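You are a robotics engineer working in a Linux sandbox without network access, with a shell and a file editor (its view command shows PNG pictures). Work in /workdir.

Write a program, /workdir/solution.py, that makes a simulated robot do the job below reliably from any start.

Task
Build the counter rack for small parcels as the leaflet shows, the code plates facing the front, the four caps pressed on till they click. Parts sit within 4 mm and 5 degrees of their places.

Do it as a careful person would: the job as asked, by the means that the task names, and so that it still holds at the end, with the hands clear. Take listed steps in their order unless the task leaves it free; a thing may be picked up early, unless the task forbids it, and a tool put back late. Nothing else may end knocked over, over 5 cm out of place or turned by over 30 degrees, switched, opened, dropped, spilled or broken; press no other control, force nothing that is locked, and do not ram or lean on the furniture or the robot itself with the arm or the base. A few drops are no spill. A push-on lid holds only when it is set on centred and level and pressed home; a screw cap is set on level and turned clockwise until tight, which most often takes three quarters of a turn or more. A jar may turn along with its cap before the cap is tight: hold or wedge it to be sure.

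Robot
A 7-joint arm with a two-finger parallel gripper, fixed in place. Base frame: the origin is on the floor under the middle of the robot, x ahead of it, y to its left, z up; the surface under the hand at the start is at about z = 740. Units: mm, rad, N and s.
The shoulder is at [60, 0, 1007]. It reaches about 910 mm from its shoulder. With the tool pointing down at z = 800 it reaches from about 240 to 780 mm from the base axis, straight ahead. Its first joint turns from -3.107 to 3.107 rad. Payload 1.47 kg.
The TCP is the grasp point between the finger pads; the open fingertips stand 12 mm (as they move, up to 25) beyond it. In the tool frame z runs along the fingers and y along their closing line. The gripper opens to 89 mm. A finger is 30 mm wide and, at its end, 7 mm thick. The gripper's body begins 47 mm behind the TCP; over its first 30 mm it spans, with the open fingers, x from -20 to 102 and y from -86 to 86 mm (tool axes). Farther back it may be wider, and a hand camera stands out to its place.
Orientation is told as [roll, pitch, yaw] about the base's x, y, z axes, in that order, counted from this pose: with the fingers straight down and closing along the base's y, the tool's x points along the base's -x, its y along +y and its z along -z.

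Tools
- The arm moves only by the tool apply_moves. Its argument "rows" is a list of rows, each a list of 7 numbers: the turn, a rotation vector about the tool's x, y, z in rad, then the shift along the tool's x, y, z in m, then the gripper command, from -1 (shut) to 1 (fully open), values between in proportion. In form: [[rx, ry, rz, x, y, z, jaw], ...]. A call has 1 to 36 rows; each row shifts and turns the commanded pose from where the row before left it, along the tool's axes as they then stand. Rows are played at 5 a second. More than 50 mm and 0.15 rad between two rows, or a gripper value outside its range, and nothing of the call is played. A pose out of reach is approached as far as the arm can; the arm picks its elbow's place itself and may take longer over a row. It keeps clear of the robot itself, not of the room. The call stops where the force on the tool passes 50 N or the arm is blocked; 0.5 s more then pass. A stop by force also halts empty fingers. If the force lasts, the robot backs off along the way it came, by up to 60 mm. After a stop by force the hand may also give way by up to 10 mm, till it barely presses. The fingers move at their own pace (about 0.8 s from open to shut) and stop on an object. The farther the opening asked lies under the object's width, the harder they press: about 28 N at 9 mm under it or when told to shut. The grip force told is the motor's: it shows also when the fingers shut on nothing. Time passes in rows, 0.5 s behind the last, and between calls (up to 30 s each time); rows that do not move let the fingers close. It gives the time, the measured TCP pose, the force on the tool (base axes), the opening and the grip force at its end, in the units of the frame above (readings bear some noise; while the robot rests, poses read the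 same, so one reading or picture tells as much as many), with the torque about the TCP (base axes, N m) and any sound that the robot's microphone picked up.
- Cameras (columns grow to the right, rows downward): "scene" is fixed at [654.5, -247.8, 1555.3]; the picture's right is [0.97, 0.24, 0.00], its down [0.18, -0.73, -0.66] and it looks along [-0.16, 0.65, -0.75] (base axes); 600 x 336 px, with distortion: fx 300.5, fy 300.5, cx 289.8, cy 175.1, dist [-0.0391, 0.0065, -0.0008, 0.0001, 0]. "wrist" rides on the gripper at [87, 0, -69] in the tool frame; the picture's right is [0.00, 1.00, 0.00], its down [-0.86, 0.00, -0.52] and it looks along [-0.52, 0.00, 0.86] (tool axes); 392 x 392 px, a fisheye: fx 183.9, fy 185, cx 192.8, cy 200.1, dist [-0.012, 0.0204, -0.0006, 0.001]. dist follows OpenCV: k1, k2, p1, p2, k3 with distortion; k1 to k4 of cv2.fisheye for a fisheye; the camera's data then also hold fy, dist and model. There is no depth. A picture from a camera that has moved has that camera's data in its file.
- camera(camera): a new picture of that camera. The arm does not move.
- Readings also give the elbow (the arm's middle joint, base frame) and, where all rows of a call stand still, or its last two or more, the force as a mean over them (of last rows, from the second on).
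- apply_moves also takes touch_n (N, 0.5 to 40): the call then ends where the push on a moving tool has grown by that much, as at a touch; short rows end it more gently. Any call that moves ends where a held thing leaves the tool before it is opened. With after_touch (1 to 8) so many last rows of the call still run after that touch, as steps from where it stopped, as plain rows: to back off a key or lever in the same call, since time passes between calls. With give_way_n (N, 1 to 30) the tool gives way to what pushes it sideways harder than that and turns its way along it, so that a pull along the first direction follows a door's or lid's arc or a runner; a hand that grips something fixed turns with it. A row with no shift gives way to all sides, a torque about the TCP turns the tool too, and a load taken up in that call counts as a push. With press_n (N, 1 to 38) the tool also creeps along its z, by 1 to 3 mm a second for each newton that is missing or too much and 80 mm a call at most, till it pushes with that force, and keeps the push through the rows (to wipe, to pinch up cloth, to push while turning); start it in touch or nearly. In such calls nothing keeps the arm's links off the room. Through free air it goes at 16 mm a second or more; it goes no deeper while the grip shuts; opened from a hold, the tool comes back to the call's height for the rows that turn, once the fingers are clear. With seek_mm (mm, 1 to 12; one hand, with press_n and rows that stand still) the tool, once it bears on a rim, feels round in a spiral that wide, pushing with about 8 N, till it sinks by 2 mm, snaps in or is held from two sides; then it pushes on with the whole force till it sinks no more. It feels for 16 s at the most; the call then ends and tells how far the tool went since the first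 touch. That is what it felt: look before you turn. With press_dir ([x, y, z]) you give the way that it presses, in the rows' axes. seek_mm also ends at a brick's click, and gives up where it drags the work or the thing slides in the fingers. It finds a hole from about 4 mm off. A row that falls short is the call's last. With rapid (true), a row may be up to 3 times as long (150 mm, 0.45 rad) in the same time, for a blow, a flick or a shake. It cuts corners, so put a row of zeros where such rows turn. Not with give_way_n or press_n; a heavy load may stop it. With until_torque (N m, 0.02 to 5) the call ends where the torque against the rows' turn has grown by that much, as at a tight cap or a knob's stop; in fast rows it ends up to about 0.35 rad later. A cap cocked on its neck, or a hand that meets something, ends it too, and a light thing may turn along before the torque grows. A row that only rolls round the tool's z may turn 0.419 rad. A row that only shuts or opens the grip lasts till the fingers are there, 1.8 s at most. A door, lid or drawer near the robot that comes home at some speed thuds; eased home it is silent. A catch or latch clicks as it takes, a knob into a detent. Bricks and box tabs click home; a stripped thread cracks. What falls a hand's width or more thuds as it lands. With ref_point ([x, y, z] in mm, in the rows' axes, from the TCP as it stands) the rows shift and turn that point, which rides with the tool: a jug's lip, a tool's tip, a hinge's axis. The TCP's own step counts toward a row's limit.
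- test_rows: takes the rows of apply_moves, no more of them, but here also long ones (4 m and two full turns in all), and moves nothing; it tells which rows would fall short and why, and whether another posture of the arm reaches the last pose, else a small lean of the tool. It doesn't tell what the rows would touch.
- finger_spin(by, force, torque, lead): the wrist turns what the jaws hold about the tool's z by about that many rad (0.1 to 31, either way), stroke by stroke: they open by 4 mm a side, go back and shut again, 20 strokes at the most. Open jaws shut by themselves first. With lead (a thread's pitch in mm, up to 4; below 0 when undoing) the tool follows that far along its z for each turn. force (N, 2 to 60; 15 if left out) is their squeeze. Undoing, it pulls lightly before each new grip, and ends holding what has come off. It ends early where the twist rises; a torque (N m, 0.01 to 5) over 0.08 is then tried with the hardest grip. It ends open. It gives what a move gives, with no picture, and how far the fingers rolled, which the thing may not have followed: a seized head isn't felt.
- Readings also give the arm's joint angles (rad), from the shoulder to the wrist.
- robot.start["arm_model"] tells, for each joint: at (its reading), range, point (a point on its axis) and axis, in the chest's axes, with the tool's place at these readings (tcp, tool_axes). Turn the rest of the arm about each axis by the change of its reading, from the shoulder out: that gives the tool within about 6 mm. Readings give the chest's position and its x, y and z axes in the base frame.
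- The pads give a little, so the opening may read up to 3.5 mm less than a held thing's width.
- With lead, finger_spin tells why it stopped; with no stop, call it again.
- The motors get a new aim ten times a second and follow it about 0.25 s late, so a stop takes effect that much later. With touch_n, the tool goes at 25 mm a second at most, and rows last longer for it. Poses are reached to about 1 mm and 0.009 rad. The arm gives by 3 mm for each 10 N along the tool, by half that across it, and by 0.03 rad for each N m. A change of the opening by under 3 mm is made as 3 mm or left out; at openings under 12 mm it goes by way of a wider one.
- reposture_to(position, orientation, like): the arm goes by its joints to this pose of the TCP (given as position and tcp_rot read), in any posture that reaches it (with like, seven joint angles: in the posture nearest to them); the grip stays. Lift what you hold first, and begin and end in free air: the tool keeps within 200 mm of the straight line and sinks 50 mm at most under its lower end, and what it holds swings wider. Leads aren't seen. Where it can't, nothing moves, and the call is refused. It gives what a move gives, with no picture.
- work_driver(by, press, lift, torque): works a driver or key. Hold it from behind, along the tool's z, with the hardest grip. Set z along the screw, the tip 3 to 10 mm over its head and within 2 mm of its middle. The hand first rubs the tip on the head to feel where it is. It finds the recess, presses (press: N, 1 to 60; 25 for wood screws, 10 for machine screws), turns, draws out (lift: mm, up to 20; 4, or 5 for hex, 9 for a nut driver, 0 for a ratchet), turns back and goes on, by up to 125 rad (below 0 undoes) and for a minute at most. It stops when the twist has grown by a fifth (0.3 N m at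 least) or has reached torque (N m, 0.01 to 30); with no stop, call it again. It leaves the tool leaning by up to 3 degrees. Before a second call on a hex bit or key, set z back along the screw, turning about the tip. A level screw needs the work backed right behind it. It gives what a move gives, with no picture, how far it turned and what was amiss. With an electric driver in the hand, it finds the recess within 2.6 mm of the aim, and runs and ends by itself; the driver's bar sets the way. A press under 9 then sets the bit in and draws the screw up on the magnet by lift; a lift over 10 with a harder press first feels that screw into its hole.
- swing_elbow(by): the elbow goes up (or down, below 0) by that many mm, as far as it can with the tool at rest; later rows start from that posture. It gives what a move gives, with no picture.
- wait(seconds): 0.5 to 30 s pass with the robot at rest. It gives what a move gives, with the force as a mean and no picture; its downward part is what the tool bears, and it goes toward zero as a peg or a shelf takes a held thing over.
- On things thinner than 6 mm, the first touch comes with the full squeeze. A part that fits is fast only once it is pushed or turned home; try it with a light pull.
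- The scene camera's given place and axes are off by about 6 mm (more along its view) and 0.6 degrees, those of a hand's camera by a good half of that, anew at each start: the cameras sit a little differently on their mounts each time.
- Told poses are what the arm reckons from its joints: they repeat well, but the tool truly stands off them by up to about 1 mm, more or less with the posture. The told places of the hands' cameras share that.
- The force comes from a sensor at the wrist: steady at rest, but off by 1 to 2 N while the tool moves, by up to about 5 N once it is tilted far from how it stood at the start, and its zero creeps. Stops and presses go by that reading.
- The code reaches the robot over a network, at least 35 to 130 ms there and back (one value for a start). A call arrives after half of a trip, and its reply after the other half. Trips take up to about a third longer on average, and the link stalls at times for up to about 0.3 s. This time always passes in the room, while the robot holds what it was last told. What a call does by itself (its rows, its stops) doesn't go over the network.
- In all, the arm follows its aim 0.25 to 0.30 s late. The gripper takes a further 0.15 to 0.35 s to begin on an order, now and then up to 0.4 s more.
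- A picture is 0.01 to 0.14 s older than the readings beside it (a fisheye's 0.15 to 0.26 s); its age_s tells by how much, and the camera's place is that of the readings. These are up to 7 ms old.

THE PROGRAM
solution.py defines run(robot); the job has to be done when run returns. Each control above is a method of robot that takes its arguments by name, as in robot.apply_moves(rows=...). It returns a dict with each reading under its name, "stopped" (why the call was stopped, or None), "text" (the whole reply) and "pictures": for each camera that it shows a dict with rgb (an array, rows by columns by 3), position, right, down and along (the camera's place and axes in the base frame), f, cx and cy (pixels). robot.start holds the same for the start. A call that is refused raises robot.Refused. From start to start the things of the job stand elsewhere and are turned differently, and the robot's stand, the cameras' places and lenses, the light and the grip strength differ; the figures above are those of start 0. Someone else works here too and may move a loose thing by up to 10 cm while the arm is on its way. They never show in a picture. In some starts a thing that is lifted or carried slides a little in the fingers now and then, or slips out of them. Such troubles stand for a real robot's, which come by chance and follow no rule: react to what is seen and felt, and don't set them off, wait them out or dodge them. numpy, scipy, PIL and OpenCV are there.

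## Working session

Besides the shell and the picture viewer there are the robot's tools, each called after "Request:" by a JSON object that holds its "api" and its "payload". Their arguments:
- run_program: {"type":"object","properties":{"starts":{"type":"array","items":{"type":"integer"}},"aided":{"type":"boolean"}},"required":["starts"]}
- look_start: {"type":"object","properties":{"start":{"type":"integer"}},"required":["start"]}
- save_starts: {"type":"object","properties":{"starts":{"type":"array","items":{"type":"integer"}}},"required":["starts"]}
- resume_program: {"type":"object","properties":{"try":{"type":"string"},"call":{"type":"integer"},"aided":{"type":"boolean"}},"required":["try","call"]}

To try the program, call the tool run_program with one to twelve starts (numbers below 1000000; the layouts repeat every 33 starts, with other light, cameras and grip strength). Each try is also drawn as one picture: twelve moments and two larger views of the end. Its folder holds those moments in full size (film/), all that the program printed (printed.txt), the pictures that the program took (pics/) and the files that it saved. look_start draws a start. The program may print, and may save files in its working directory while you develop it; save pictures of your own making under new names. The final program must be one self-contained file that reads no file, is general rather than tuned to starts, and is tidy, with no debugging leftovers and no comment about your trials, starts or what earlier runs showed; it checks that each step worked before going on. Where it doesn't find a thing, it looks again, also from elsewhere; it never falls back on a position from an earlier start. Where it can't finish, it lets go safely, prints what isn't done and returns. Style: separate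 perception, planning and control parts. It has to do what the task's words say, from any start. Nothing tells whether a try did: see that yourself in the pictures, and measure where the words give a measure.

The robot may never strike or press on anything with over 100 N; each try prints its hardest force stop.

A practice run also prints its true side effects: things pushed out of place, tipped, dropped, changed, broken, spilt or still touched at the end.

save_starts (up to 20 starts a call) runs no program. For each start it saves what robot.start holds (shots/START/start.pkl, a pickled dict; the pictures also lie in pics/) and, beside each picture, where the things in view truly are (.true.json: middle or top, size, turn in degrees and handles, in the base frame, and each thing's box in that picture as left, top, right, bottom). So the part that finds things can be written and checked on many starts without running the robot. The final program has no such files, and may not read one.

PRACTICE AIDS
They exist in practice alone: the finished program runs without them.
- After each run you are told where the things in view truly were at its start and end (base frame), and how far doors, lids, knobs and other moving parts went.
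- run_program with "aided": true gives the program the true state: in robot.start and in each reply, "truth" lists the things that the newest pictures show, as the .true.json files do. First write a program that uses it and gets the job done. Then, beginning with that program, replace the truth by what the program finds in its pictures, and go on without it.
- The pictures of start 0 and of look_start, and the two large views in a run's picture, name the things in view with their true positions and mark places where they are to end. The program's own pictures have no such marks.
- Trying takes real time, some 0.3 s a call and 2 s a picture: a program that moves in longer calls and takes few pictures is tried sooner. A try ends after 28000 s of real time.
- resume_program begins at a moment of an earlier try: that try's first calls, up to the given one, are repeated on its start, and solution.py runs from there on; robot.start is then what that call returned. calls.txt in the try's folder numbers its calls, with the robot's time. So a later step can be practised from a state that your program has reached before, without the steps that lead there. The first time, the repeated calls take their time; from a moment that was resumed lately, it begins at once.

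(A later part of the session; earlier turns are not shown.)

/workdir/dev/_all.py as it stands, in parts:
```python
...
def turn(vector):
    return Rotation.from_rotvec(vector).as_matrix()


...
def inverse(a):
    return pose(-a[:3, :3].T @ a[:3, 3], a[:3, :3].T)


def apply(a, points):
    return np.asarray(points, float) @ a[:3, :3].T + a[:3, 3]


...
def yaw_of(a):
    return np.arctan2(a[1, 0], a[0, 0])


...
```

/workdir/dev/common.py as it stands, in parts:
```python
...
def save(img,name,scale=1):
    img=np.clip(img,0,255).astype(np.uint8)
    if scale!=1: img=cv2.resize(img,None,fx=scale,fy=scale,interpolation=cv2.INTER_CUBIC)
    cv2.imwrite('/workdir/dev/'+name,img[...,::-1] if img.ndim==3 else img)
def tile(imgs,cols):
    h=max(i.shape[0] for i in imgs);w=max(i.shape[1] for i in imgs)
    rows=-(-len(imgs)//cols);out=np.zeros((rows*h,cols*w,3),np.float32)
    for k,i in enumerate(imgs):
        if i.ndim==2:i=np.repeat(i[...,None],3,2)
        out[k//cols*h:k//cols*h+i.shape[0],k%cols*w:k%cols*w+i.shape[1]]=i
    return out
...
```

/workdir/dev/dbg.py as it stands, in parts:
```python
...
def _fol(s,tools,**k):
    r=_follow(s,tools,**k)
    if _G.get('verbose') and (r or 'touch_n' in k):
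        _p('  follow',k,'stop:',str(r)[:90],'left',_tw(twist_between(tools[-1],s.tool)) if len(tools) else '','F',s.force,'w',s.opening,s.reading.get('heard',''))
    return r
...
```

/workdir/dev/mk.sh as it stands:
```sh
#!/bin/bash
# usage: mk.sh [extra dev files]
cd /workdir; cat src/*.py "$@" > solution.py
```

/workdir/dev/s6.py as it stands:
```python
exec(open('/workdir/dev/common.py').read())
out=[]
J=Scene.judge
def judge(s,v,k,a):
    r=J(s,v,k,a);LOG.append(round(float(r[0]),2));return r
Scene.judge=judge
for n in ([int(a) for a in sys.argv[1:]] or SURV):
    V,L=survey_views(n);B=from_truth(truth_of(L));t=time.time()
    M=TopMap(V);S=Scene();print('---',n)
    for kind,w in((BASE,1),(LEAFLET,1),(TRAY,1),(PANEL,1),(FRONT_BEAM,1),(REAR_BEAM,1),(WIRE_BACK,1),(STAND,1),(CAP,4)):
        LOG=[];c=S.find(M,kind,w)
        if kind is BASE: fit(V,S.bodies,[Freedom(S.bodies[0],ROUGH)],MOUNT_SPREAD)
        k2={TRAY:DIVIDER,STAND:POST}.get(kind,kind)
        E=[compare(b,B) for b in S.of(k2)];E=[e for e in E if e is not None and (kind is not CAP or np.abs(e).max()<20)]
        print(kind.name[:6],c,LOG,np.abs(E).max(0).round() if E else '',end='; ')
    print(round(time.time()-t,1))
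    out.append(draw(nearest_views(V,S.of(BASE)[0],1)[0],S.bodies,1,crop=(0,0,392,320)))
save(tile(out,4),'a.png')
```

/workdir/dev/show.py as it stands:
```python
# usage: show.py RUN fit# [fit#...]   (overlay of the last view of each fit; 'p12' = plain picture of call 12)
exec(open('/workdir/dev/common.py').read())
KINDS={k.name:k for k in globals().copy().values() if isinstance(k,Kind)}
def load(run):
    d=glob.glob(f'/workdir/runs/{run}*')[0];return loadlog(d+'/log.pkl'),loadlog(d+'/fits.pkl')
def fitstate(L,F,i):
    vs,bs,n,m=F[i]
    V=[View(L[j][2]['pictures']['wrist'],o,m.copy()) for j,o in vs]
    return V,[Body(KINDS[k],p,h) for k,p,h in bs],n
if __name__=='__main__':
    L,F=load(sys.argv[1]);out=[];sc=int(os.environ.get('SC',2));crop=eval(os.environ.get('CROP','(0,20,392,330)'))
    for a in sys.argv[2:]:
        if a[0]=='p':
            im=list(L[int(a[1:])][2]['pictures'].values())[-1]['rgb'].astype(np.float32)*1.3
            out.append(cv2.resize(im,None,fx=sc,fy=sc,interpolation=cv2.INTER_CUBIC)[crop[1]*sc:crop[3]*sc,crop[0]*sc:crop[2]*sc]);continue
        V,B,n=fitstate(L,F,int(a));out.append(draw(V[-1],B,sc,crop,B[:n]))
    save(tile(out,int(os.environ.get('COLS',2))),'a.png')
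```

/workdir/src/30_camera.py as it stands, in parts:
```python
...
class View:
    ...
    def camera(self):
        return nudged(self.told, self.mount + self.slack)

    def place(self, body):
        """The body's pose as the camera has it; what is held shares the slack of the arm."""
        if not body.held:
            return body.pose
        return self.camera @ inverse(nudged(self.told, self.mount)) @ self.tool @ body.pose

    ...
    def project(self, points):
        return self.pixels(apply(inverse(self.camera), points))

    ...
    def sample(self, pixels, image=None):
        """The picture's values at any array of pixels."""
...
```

View /workdir/dev/a.png

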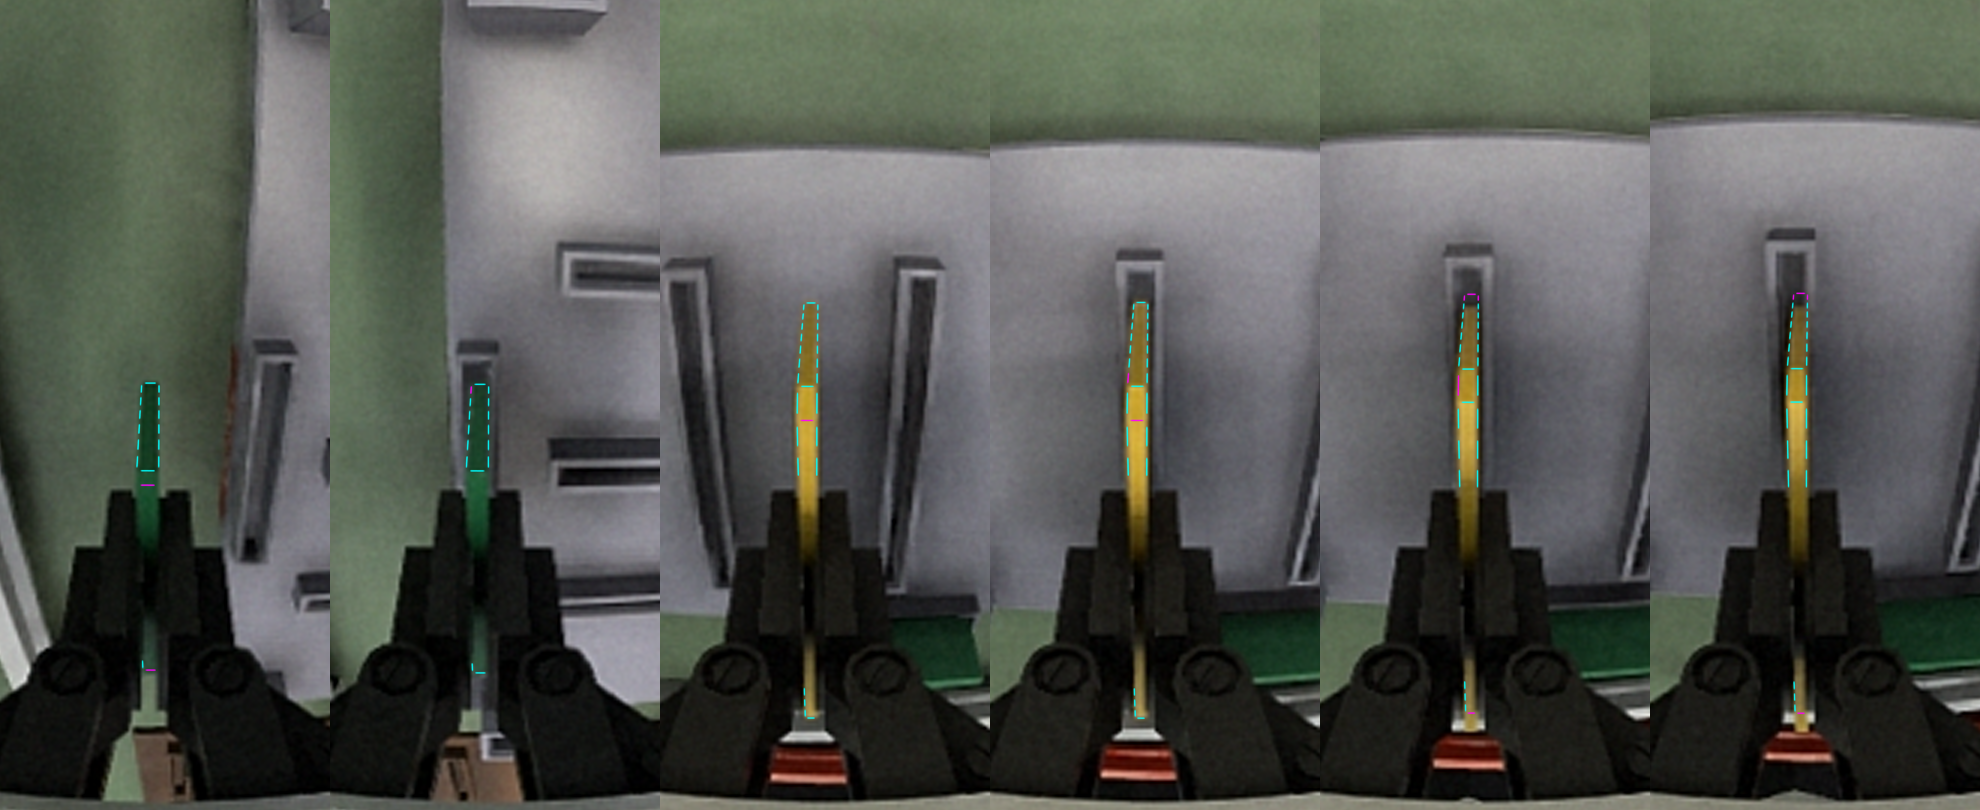

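```bash
cd /workdir && sed -i 's/Freedom(S.bodies\[0\],ROUGH)/Freedom(S.bodies[0],rough(BASE))/' dev/s6.py && dev/mk.sh dev/dbg.py && (timeout 560 python dev/s6.py 2>&1 | sed -E 's/\[[0-9., ]+\] \[/[/g' | cut -c1-330)
```

```text
--- 1
base 1 [2. 3. 0. 0.]; leafle 1 [0.87] ; tray 1 [4. 3. 0. 0.]; shelf  1 [0. 4. 0. 0.]; front  1 [1. 3. 0. 0.]; rear b 1 [1. 3. 0. 0.]; wire b 1 [1. 5. 0. 0.]; stand 1 [2. 5. 0. 0.]; cap 4 [0.84, 0.78, 0.8, 0.79, 0.27, 0.17, 0.12, 0.13, 0.15] ; 11.8
--- 3
base 1 [3. 4. 0. 0.]; leafle 1 [0.86] ; tray 1 [2. 5. 0. 0.]; shelf  1 [3. 0. 0. 0.]; front  1 [1. 2. 0. 0.]; rear b 1 [3. 2. 0. 0.]; wire b 1 [5. 0. 0. 1.]; stand 1 [4. 3. 0. 0.]; cap 4 [2. 4. 0. 3.]; 14.4
--- 6
base 1 [1. 2. 0. 0.]; leafle 1 [0.84] ; tray 1 [2. 2. 0. 0.]; shelf  1 [1. 2. 0. 0.]; front  1 [0. 1. 0. 0.]; rear b 1 [0. 2. 0. 0.]; wire b 1 [1. 2. 0. 0.]; stand 1 [0. 3. 0. 0.]; cap 4 [0.79, 0.79, 0.84, 0.27, 0.79, 0.31, 0.51, 0.29, 0.3] ; 12.7
--- 11
base 1 [3. 6. 0. 0.]; leafle 1 [0.75] ; tray 1 [6. 4. 0. 0.]; shelf  1 [4. 4. 7. 1.]; front  1 [5. 6. 0. 0.]; rear b 1 [6. 4. 0. 0.]; wire b 1 [3. 6. 0. 1.]; stand 1 [3. 4. 0. 0.]; cap 4 [0.41, 0.34, 0.62, 0.47, 0.36, 0.24, 0.24, 0.26, 0.12] ; 15.7
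--- 12
base 1 [2. 1. 0. 0.]; leafle 1 [0.87] ; tray 1 [2. 1. 0. 0.]; shelf  1 [1. 2. 2. 0.]; front  1 [1. 1. 0. 0.]; rear b 1 [2. 1. 0. 0.]; wire b 1 [1. 3. 0. 0.]; stand 1 [2. 2. 0. 0.]; cap 4 [0.73, 0.78, 0.8, 0.76, 0.06, 0.12, 0.2, 0.23, 0.3] ; 14.5
--- 13
base 1 [3. 1. 0. 0.]; leafle 1 [0.83] ; tray 1 [5. 1. 0. 1.]; shelf  1 [3. 2. 2. 0.]; front  1 [2. 0. 0. 0.]; rear b 1 [2. 1. 0. 0.]; wire b 1 [3. 3. 0. 1.]; stand 1 [3. 2. 0. 0.]; cap 4 [3. 0. 0. 1.]; 12.5
--- 19
base 1 [1. 0. 0. 1.]; leafle 1 [0.83] ; tray 1 [0. 1. 0. 0.]; shelf  1 [1. 2. 0. 0.]; front  1 [0. 0. 0. 0.]; rear b 1 [1. 0. 0. 0.]; wire b 1 [2. 1. 0. 0.]; stand 1 [2. 1. 0. 0.]; cap 4 [0.81, 0.8, 0.85, 0.82, 0.28, 0.1, 0.26, 0.25, 0.21] ; 15.5
--- 22
base 1 [4. 1. 0. 0.]; leafle 1 [0.8] ; tray 1 [6. 1. 0. 1.]; shelf  1 [2. 2. 2. 0.]; front  1 [2. 0. 0. 0.]; rear b 1 [4. 1. 0. 0.]; wire b 1 [3. 3. 0. 0.]; stand 1 [4. 3. 0. 0.]; cap 4 [0.83, 0.79, 0.8, 0.74, 0.17, 0.1, 0.07, 0.1, 0.11] ; 11.0
--- 25
base 1 [3. 3. 0. 0.]; leafle 1 [0.87] ; tray 1 [1. 3. 0. 0.]; shelf  1 [4. 0. 1. 0.]; front  1 [1. 1. 0. 1.]; rear b 1 [2. 1. 0. 0.]; wire b 1 [5. 1. 0. 0.]; stand 1 [4. 2. 0. 0.]; cap 4 [0.8, 0.76, 0.8, 0.81, 0.26, 0.32, 0.34, 0.28, 0.22] ; 12.6
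--- 27
base 1 [3. 7. 0. 0.]; leafle 1 [0.69] ; tray 1 [7. 4. 0. 0.]; shelf  1 [3. 9. 2. 1.]; front  1 [2. 7. 0. 0.]; rear b 1 [6. 4. 0. 0.]; wire b 1 [3. 7. 0. 0.]; stand 1 [4. 8. 0. 0.]; cap 4 [7. 1. 0. 4.]; 14.5
--- 28
base 1 [1. 2. 0. 0.]; leafle 1 [0.83] ; tray 1 [1. 4. 0. 1.]; shelf  1 [1. 1. 1. 0.]; front  1 [1. 2. 0. 0.]; rear b 1 [0. 0. 0. 0.]; wire b 1 [1. 3. 0. 1.]; stand 1 [2. 2. 0. 0.]; cap 4 [1. 1. 0. 2.]; 18.3
--- 30
base 1 [1. 9. 0. 0.]; leafle 1 [0.76] ; tray 1 [5. 7. 0. 0.]; shelf  1 [1. 8. 2. 0.]; front  1 [3. 8. 0. 0.]; rear b 1 [4. 7. 0. 0.]; wire b 1 [1. 9. 0. 0.]; stand 1 [ 1. 10.  0.  0.]; cap 4 [ 8.  5.  0. 13.]; 18.5
```

Request:
{"api": "run_program", "payload": {"starts": [0]}}

```text
start 0: the program ran to its end; ended at 322 s after 175 calls; force stops 0; side effects: rack post0 is still touched; picture: runs/014_start0/film.png
truly, at the start (base frame, mm): rack base middle [470.0, 412.0, 762.0], turned -47.0 degrees; rack post middle [343.0, 644.0, 833.0], turned -45.0 degrees; rack post middle [380.0, 607.0, 833.0], turned -45.0 degrees; rack post middle [303.0, 605.0, 833.0], turned -45.0 degrees; rack post middle [340.0, 568.0, 833.0], turned -45.0 degrees; front beam middle [316.0, 242.0, 753.0], turned -51.0 degrees; rear beam middle [371.0, 281.0, 753.0], turned -44.0 degrees; shelf panel middle [178.0, 525.0, 764.0], turned 45.0 degrees; wire back middle [282.0, 821.0, 766.0], turned 61.0 degrees; shelf divider middle [628.0, 277.0, 768.0], turned -45.0 degrees; shelf divider middle [656.0, 249.0, 768.0], turned -45.0 degrees; shelf divider middle [684.0, 221.0, 768.0], turned -45.0 degrees; shelf divider middle [713.0, 192.0, 768.0], turned -45.0 degrees; shelf divider middle [741.0, 164.0, 768.0], turned -45.0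 degrees; code plate middle [566.0, 176.0, 763.0], turned -45.0 degrees; code plate middle [640.0, 103.0, 763.0], turned -45.0 degrees
truly, at the end (base frame, mm): rack base middle [470.0, 412.0, 762.0], turned -47.0 degrees; rack post middle [599.0, 362.0, 868.0], turned -47.0 degrees; rack post middle [510.0, 278.0, 843.0], turned -47.0 degrees; rack post middle [431.0, 546.0, 843.0], turned -47.0 degrees; rack post middle [340.0, 462.0, 843.0], turned -47.0 degrees; front beam middle [316.0, 242.0, 753.0], turned -51.0 degrees; rear beam middle [371.0, 281.0, 753.0], turned -44.0 degrees; shelf panel middle [178.0, 525.0, 764.0], turned 45.0 degrees; wire back middle [282.0, 821.0, 766.0], turned 61.0 degrees; shelf divider middle [432.0, 453.0, 779.0], turned -48.0 degrees; shelf divider middle [470.0, 411.0, 779.0], turned -47.0 degrees; shelf divider middle [508.0, 370.0, 779.0], turned -47.0 degrees; shelf divider middle [713.0, 192.0, 768.0], turned -45.0 degrees; shelf divider middle [741.0, 164.0, 768.0], turned -45.0 degrees; code plate middle [416.0, 362.0, 774.0], turned -48.0 degrees; code plate middle [640.0, 103.0, 763.0], turned -45.0 degrees
EXC Trouble('the post does not go into its place')
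seated 7 calls 176 cpu 47 troubles ['the post does not go into its place']
```

```bash
cd /workdir && sed -i "s/'stop:',str(r)\[:90\]/'stop:',str(r)[11:17]+str(r)[19:40] if r else None/" dev/dbg.py && tail -n +16 runs/014_start0/log.txt | sed -E 's/stopped in (row [0-9]+): the force on the tool changed[^(]*/\1 /' | cut -c1-170 | awk 'NR>18' | head -120
```

```text
[ 47   114]   follow {'step': 4, 'touch_n': 3} stop: row 6 (0.7 -0.1 -7.4 | -0.4 0.1 0.3) F [-0.1  0.1  0.5] w 2.7 
[ 47   114] LOWER divider True height 0.4 z in base 16.4 q [0.6 0.4] 
[ 50   118]   fit#11 divider 0.89 (-0.0 0.1 0.2 | -0.0 0.1 0.1); base 0.79 (-0.2 0.1 -0.1 | -0.0 0.0 -0.0);
[ 50   118] SEATED divider (0.4 0.8 0.7 | 0.1 -0.3 -0.2)
[ 52   121]   fit#12 divider 0.55 (-0.9 0.5 0.0 | -0.2 -0.2 0.1);
[ 54   125]   follow {'step': 5, 'touch_n': 5} stop: None left (-0.1 0.2 0.8 | 0.1 0.2 0.1) F [-0.1  0.2 -0.1] w 25.0 
[ 56   128] TOOK divider tilt 0 depth 22 open 25 w 2.7 F [-0.1 -0.3 -0.1] q [ 0.5 -0.2]
[ 58   132]   fit#13 base 0.81 (0.4 -0.1 -0.0 | 0.0 0.0 -0.0);
[ 58   132]   fit#14 divider* 0.86 (1.2 0.2 -1.4 | -0.0 0.5 0.1);
[ 60   135]   fit#15 base 0.82 (-0.0 -0.0 -0.0 | 0.0 -0.0 -0.0);
[ 60   135]   fit#16 divider* 0.85 (-0.2 0.3 -0.1 | -0.0 -0.2 0.1);
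[ 62   138]   follow {'step': 4, 'touch_n': 3} stop: row 5 (0.3 -0.4 -10.6 | -0.2 0.1 0.0) F [ 0.5  0.6 -0.6] w 2.7 
[ 63   140]   follow {'step': 2, 'touch_n': 12} stop: row 7 (0.4 0.2 -8.0 | 0.1 0.1 0.1) F [-0.2  0.3  0.7] w 2.7 
[ 63   140] LOWER divider True height 1.0 z in base 17.0 q [0.6 0.3] 
[ 66   144]   fit#17 divider 0.91 (-0.0 -0.2 0.2 | -0.0 -0.0 -0.1); base 0.77 (-0.1 -0.1 -0.1 | -0.0 0.0 0.0);
[ 66   144] SEATED divider (0.3 0.4 1.3 | 0.1 0.0 -0.2)
[ 68   148]   fit#18 divider 0.49 (-1.7 0.8 -0.0 | -0.3 -0.3 -0.3);
[ 70   152]   follow {'step': 5, 'touch_n': 5} stop: None left (0.1 -0.5 1.0 | 0.0 0.0 -0.3) F [-0.2 -0.1  0.1] w 25.0 
[ 72   155] TOOK divider tilt 0 depth 22 open 25 w 2.7 F [-0.1  0.1 -0.2] q [ 0.5 -0.2]
[ 74   159]   fit#19 base 0.76 (-0.2 -0.0 0.3 | 0.0 -0.0 0.1);
[ 74   159]   fit#20 divider* 0.71 (-0.2 0.1 -0.9 | -0.0 -0.2 0.1);
[ 76   161]   fit#21 base 0.77 (-0.1 0.2 0.4 | 0.0 -0.0 -0.0);
[ 76   161]   fit#22 divider* 0.85 (0.4 0.2 -0.5 | -0.0 0.3 0.1);
[ 78   164]   follow {'step': 4, 'touch_n': 3} stop: row 6 (-0.2 -0.3 -7.2 | -0.0 0.1 -0.3) F [0.2 0.4 0.2] w 2.7 
[ 78   164] LOWER divider True height 0.2 z in base 16.2 q [0.5 0.2] 
[ 81   168]   fit#23 divider 0.87 (0.3 0.2 0.1 | 0.0 0.1 -0.1); base 0.76 (-0.3 -0.1 -0.4 | -0.0 0.0 -0.0);
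[ 81   168] SEATED divider (0.3 0.2 0.8 | 0.1 0.0 0.2)
[ 83   173]   fit#24 post 0.78 (-0.0 -0.0 0.0 | 0.1 -0.1 -0.2);
[ 85   177]   follow {'step': 5, 'touch_n': 5} stop: None left (0.5 -0.5 -0.2 | -0.0 -0.2 0.1) F [ 0.  -0.2  0.2] w 37.8 
[ 87   181] TOOK post tilt 0 depth 34 open 38 w 16.0 F [-0.2  0.2 -0.6] q [0.3 2. ]
[ 89   184]   fit#25 base 0.75 (0.3 0.2 -1.0 | -0.0 -0.0 -0.1);
[ 89   184]   fit#26 post* 0.55 (0.0 0.1 0.3 | -0.1 0.2 -0.0);
[ 91   186]   fit#27 base 0.77 (0.0 -0.0 -1.0 | -0.0 0.0 0.0);
[ 91   186]   fit#28 post* 0.68 (-1.5 0.0 -3.3 | -0.0 2.3 -0.0);
[ 93   188]   follow {'step': 4, 'touch_n': 3} stop: row 2 (-2.0 -1.1 -39.0 | 0.0 0.0 0.1) F [-0.1  0.   0.2] w 16.0 
[ 94   190]   follow {'step': 2, 'touch_n': 12} stop: row 7 (-2.1 -1.0 -38.9 | -0.1 0.1 0.1) F [-0.4 -0.1  0.3] w 16.0 
[ 94   190] LOWER post False height 31.9 z in base 47.9 q [0.3 1.9] 
[ 96   192]   fit#29 base 0.77 (-0.1 -0.2 -0.2 | -0.0 -0.0 -0.0);
[ 96   192]   fit#30 post* 0.49 (1.7 0.1 3.1 | -0.1 -2.2 0.0);
[ 98   196]   follow {'step': 4, 'touch_n': 3} stop: row 10 (0.1 0.3 -8.6 | 0.1 0.1 0.0) F [0.  0.  0.4] w 16.0 
[ 98   196] LOWER post True height 1.6 z in base 17.6 q [0.3 1.9] 
[101   200]   fit#31 post 0.62 (0.2 -0.0 -0.0 | 0.1 -0.1 0.0); base 0.75 (0.1 0.1 -0.2 | -0.0 -0.0 0.0);
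[101   200] SEATED post (0.1 0.1 1.8 | 0.1 -0.0 -0.1)
[103   202]   fit#32 post 0.71 (0.2 -0.0 0.0 | -0.0 -0.3 -0.2);
[105   206]   follow {'step': 5, 'touch_n': 5} stop: None left (0.5 -0.1 0.2 | 0.2 0.1 -0.3) F [-0.4  0.   0. ] w 37.8 
[107   210] TOOK post tilt 0 depth 34 open 38 w 16.0 F [ 0.  -0.1 -0.8] q [0.3 2.1]
[109   213]   fit#33 base 0.82 (0.1 -1.0 0.3 | -0.0 0.0 -0.0);
[109   213]   fit#34 post* 0.64 (0.6 0.1 -0.3 | -0.0 0.9 0.0);
[111   215]   fit#35 base 0.80 (0.4 -0.3 0.1 | -0.0 0.0 -0.0);
[111   215]   fit#36 post* 0.65 (-0.4 0.1 0.4 | -0.0 0.2 0.0);
[113   220]   follow {'step': 4, 'touch_n': 3} stop: row 10 (-0.3 0.1 -8.0 | 0.2 0.2 0.0) F [ 0.2 -0.2  0.4] w 16.0 
[113   220] LOWER post True height 1.0 z in base 17.0 q [0.3 1.9] 
[116   224]   fit#37 post 0.55 (0.2 -0.2 0.3 | 0.0 0.3 -0.1); base 0.77 (-0.2 -0.0 -0.2 | 0.0 0.0 -0.0);
[116   224] SEATED post (0.4 0.7 1.4 | 0.2 -0.5 -0.1)
[118   228]   fit#38 post 0.80 (1.1 -0.5 0.0 | -0.0 -0.2 0.0);
[120   232]   follow {'step': 5, 'touch_n': 5} stop: None left (0.0 -0.1 0.4 | 0.3 0.0 0.1) F [-0.4  0.   0.6] w 37.8 
[122   236] TOOK post tilt 10 depth 34 open 38 w 16.0 F [-0.3  0.   0.1] q [0.6 0.5]
[124   240]   fit#39 base 0.83 (-1.6 1.7 0.3 | -0.0 0.0 0.1);
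[124   240]   fit#40 post* 0.60 (2.8 0.1 4.2 | -0.0 -4.0 0.0);
[126   242]   fit#41 base 0.81 (-0.4 0.3 0.2 | -0.0 0.0 0.0);
[126   242]   fit#42 post* 0.60 (1.0 0.1 1.0 | -0.0 -1.2 -0.0);
[128   246]   follow {'step': 4, 'touch_n': 3} stop: row 4 (8.6 0.8 -30.5 | -0.0 0.0 -0.0) F [-0.4 -0.3  0.8] w 16.0 
[129   248]   follow {'step': 2, 'touch_n': 12} stop: row 6 (9.2 0.4 -30.4 | 0.0 -0.0 -0.0) F [-0.7  0.   1.5] w 16.0 
[129   248] LOWER post False height 24.7 z in base 40.7 q [ 0.5 -0.3] 
[131   249]   fit#43 base 0.79 (0.1 -0.0 0.1 | -0.0 -0.0 0.0);
[131   249]   fit#44 post* 0.53 (0.9 -0.1 0.6 | 0.0 1.6 0.0);
[133   253]   follow {'step': 4, 'touch_n': 3} stop: row 10 (0.9 0.0 -8.2 | -0.1 -0.1 0.0) F [ 0.8 -0.3 -0.5] w 16.0 
[133   253] LOWER post True height 1.2 z in base 17.2 q [ 0.5 -0.2] 
[136   257]   fit#45 post 0.79 (-0.5 -0.4 -0.2 | 0.1 -0.1 -0.0); base 0.78 (-0.2 -0.1 -0.0 | -0.0 0.0 0.0);
[136   257] SEATED post (0.9 -0.8 1.0 | -0.1 0.0 -0.1)
[138   261]   fit#46 post 0.82 (0.9 0.6 0.0 | 0.4 -0.2 0.1);
[140   265]   follow {'step': 5, 'touch_n': 5} stop: None left (-0.5 -0.2 -0.2 | -0.0 -0.1 0.0) F [-0.3 -0.2  0.8] w 37.8 
[142   269] TOOK post tilt 10 depth 34 open 38 w 16.0 F [-0.3 -0.1 -0.1] q [0.5 0.6]
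[144   274]   fit#47 base 0.78 (0.2 -0.7 0.4 | 0.0 0.0 -0.1);
[144   274]   fit#48 post* 0.40 (-2.9 0.1 -5.4 | -0.1 1.6 -0.0);
[146   276]   fit#49 base 0.78 (-0.0 -0.0 0.4 | 0.0 -0.0 -0.0);
[146   276]   fit#50 post* 0.45 (-1.2 -0.1 -4.8 | 0.0 2.9 0.0);
[148   281]   follow {'step': 4, 'touch_n': 3} stop: row 7 (2.3 0.4 -19.5 | 0.2 0.3 -0.0) F [ 0.2  0.1 -2. ] w 16.0 
[149   283]   follow {'step': 2, 'touch_n': 12} stop: row 9 (3.0 -0.1 -17.0 | -0.0 -0.2 -0.1) F [-1.5 -1.2  0.1] w 16.0 
[149   283] LOWER post False height 10.2 z in base 26.2 q [ 0.4 -0. ] 
[151   284]   fit#51 base 0.79 (0.2 0.1 0.2 | 0.0 -0.0 0.1);
[151   284]   fit#52 post* 0.46 (0.6 -0.0 -0.2 | 0.0 2.3 0.0);
[153   288]   follow {'step': 4, 'touch_n': 3} stop: row 7 (0.5 -0.0 -17.3 | 0.0 0.2 0.0) F [0.4 0.1 0.3] w 16.0 
[154   290]   follow {'step': 2, 'touch_n': 12} stop: row 7 (1.5 -0.0 -17.4 | 0.0 0.2 0.0) F [0.7 0.  0.8] w 16.0 
[154   290] LOWER post False height 10.4 z in base 26.4 q [ 0.4 -0. ] 
[156   292]   fit#53 base 0.80 (-0.0 -0.0 0.2 | -0.0 -0.0 0.0);
[156   292]   fit#54 post* 0.48 (-1.4 -0.1 -0.4 | 0.1 -1.6 0.0);
[158   296]   follow {'step': 4, 'touch_n': 3} stop: row 7 (0.2 0.1 -17.2 | 0.1 -0.1 0.1) F [-1.1 -0.2  0.6] w 16.0 
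[159   298]   follow {'step': 2, 'touch_n': 12} stop: row 7 (1.0 0.1 -17.1 | 0.1 0.3 0.1) F [-1.5 -0.6  1.1] w 16.0 
[159   298] LOWER post False height 10.1 z in base 26.1 q [ 0.4 -0. ] 
[161   300]   fit#55 base 0.80 (0.0 -0.1 0.0 | 0.0 -0.0 -0.1);
[161   300]   fit#56 post* 0.46 (0.4 -0.1 0.8 | 0.1 1.8 0.0);
[163   304]   follow {'step': 4, 'touch_n': 3} stop: row 8 (1.0 0.7 -16.4 | -0.2 0.1 -0.2) F [0.8 0.1 0.5] w 16.0 
[164   306]   follow {'step': 2, 'touch_n': 12} stop: row 7 (1.3 0.7 -16.3 | -0.2 -0.1 -0.2) F [ 0.1 -0.6  1. ] w 16.0 
[164   306] LOWER post False height 9.3 z in base 25.3 q [ 0.4 -0. ] 
[166   307]   fit#57 base 0.79 (-0.1 -0.1 -0.2 | 0.0 -0.0 0.0);
[166   307]   fit#58 post* 0.62 (1.4 0.0 -1.1 | -0.0 1.4 -0.0);
[168   311]   follow {'step': 4, 'touch_n': 3} stop: row 8 (1.0 -0.2 -17.8 | -0.1 0.1 -0.1) F [-0.1 -0.1  0.6] w 16.0 
[169   313]   follow {'step': 2, 'touch_n': 12} stop: row 7 (1.1 -0.3 -17.8 | -0.1 0.1 -0.1) F [-0.3 -0.5  1. ] w 16.0 
[169   313] LOWER post False height 10.8 z in base 26.9 q [ 0.4 -0. ] 
[171   315]   fit#59 base 0.80 (-0.1 0.2 0.0 | -0.0 -0.0 -0.0);
[171   315]   fit#60 post* 0.41 (0.9 -0.1 1.3 | 0.0 1.5 0.0);
[173   318]   follow {'step': 4, 'touch_n': 3} stop: row 8 (-0.4 0.3 -16.8 | 0.2 -0.0 0.2) F [ 0.6 -0.3  0.6] w 16.0 
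[174   320]   follow {'step': 2, 'touch_n': 12} stop: row 7 (0.2 0.2 -16.5 | 0.1 0.1 0.2) F [1.1 0.  0.1] w 16.0 
[174   320] LOWER post False height 9.5 z in base 25.5 q [ 0.4 -0. ] 
[175   322] TROUBLE the post does not go into its place
Traceback (most recent call last):
  File "solution.py", line 1431, in run
    try: _run(rec)
         ~~~~^^^^^
  File "solution.py", line 1372, in run
    Job(robot).run()
    ~~~~~~~~~~~~~~^^
  File "solution.py", line 1367, in run
    self.put(step)
    ~~~~~~~~^^^^^^
  File "solution.py", line 1333, in put
    raise Trouble(f"the {part.kind.name} does not go into its place")
<run_path>.Trouble: the post does not go into its place
```

```bash
cd /workdir && SC=4 COLS=6 CROP="(150,90,230,260)" python dev/show.py 014 26 28 40 42 48 50 p89 p91 p124 p126 p144 p146
```

```text
(no output)
```

View /workdir/dev/a.png

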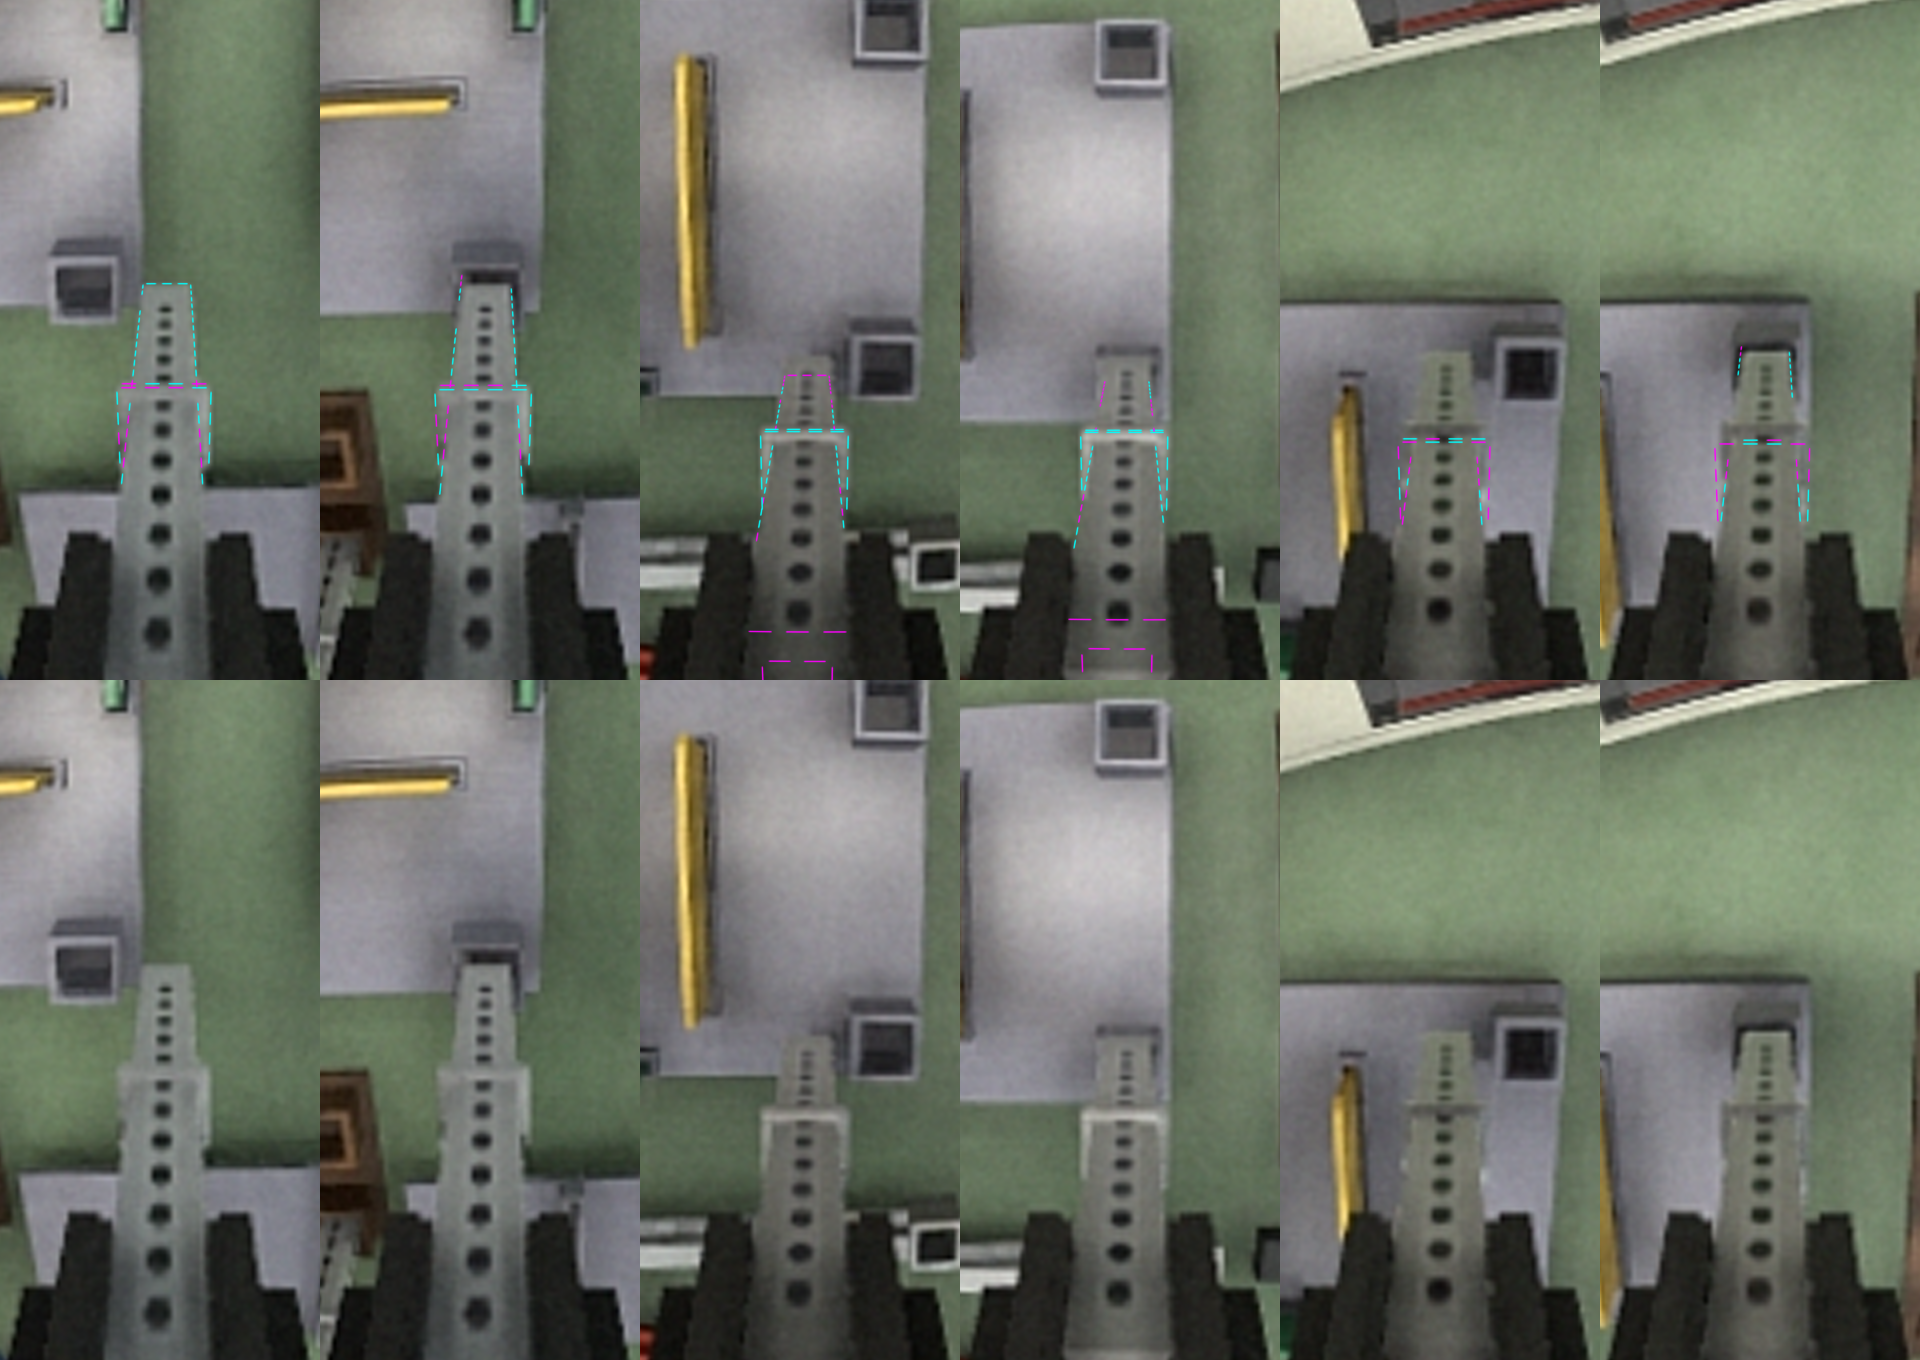

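```bash
cd /workdir && cat > dev/z5.py <<'E'
exec(open('/workdir/dev/show.py').read().split("if __name__")[0])
L,F=load('014');out=[]
def rect(v,b,face,half=14,zs=(-6,181),res=6):
    a=np.arange(-half,half,1/res);z=np.arange(zs[0],zs[1],1/res)
    A,Zz=np.meshgrid(a,z,indexing='ij');P=np.stack([A,A*0-8,Zz],-1)@turn(Z*face*np.pi/2).T
    return v.sample(v.project(apply(v.place(b),P)))
for i in (26,34,24,32,38,46,31,37,45):
    V,B,n=fitstate(L,F,i);b=B[0];v=V[-1]
    eye=apply(inverse(v.place(b)),v.camera[:3,3]);face=int(np.round(np.arctan2(eye[0],-eye[1])/(np.pi/2)))%4
    im=rect(v,b,face);out.append(im*1.3)
    pr=cv2.GaussianBlur(im[72:96].mean((0,2))[None],(0,0),5)[0]
    mins=[k for k in range(20,len(pr)-20) if pr[k]==pr[k-20:k+21].min() and pr[k]<.8*pr[k-20:k+21].max()]
    print(i,face,round(np.degrees(yaw_of(v.place(b))+face*np.pi/2)),(np.array(mins)/6-6).round(1))
save(tile(out,1),'a.png')
E
python dev/z5.py
```

```text
26 3 403 [ 27.   39.2  50.2  62.2  73.2  87.2  98.2 110.2 122.  134.  145.8 158. ]
34 3 402 [ 30.5  42.5  53.8  65.2  76.2  89.3 100.  111.7 123.2 134.7 146.5 158. ]
24 3 405 [ 83.3 110.2 122.5 134.  146.2 158. ]
32 3 405 [ 11.8  84.7 109.2 121.7 133.2 145.2 157.3]
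38 0 135 [155.8]
46 0 135 [157.]
31 3 402 [109.2 121.2 133.2 145.2 157. ]
37 3 402 [ 27.2  64.3  99.2 110.3 122.2 133.8 145.8 157.5]
45 0 133 []
```

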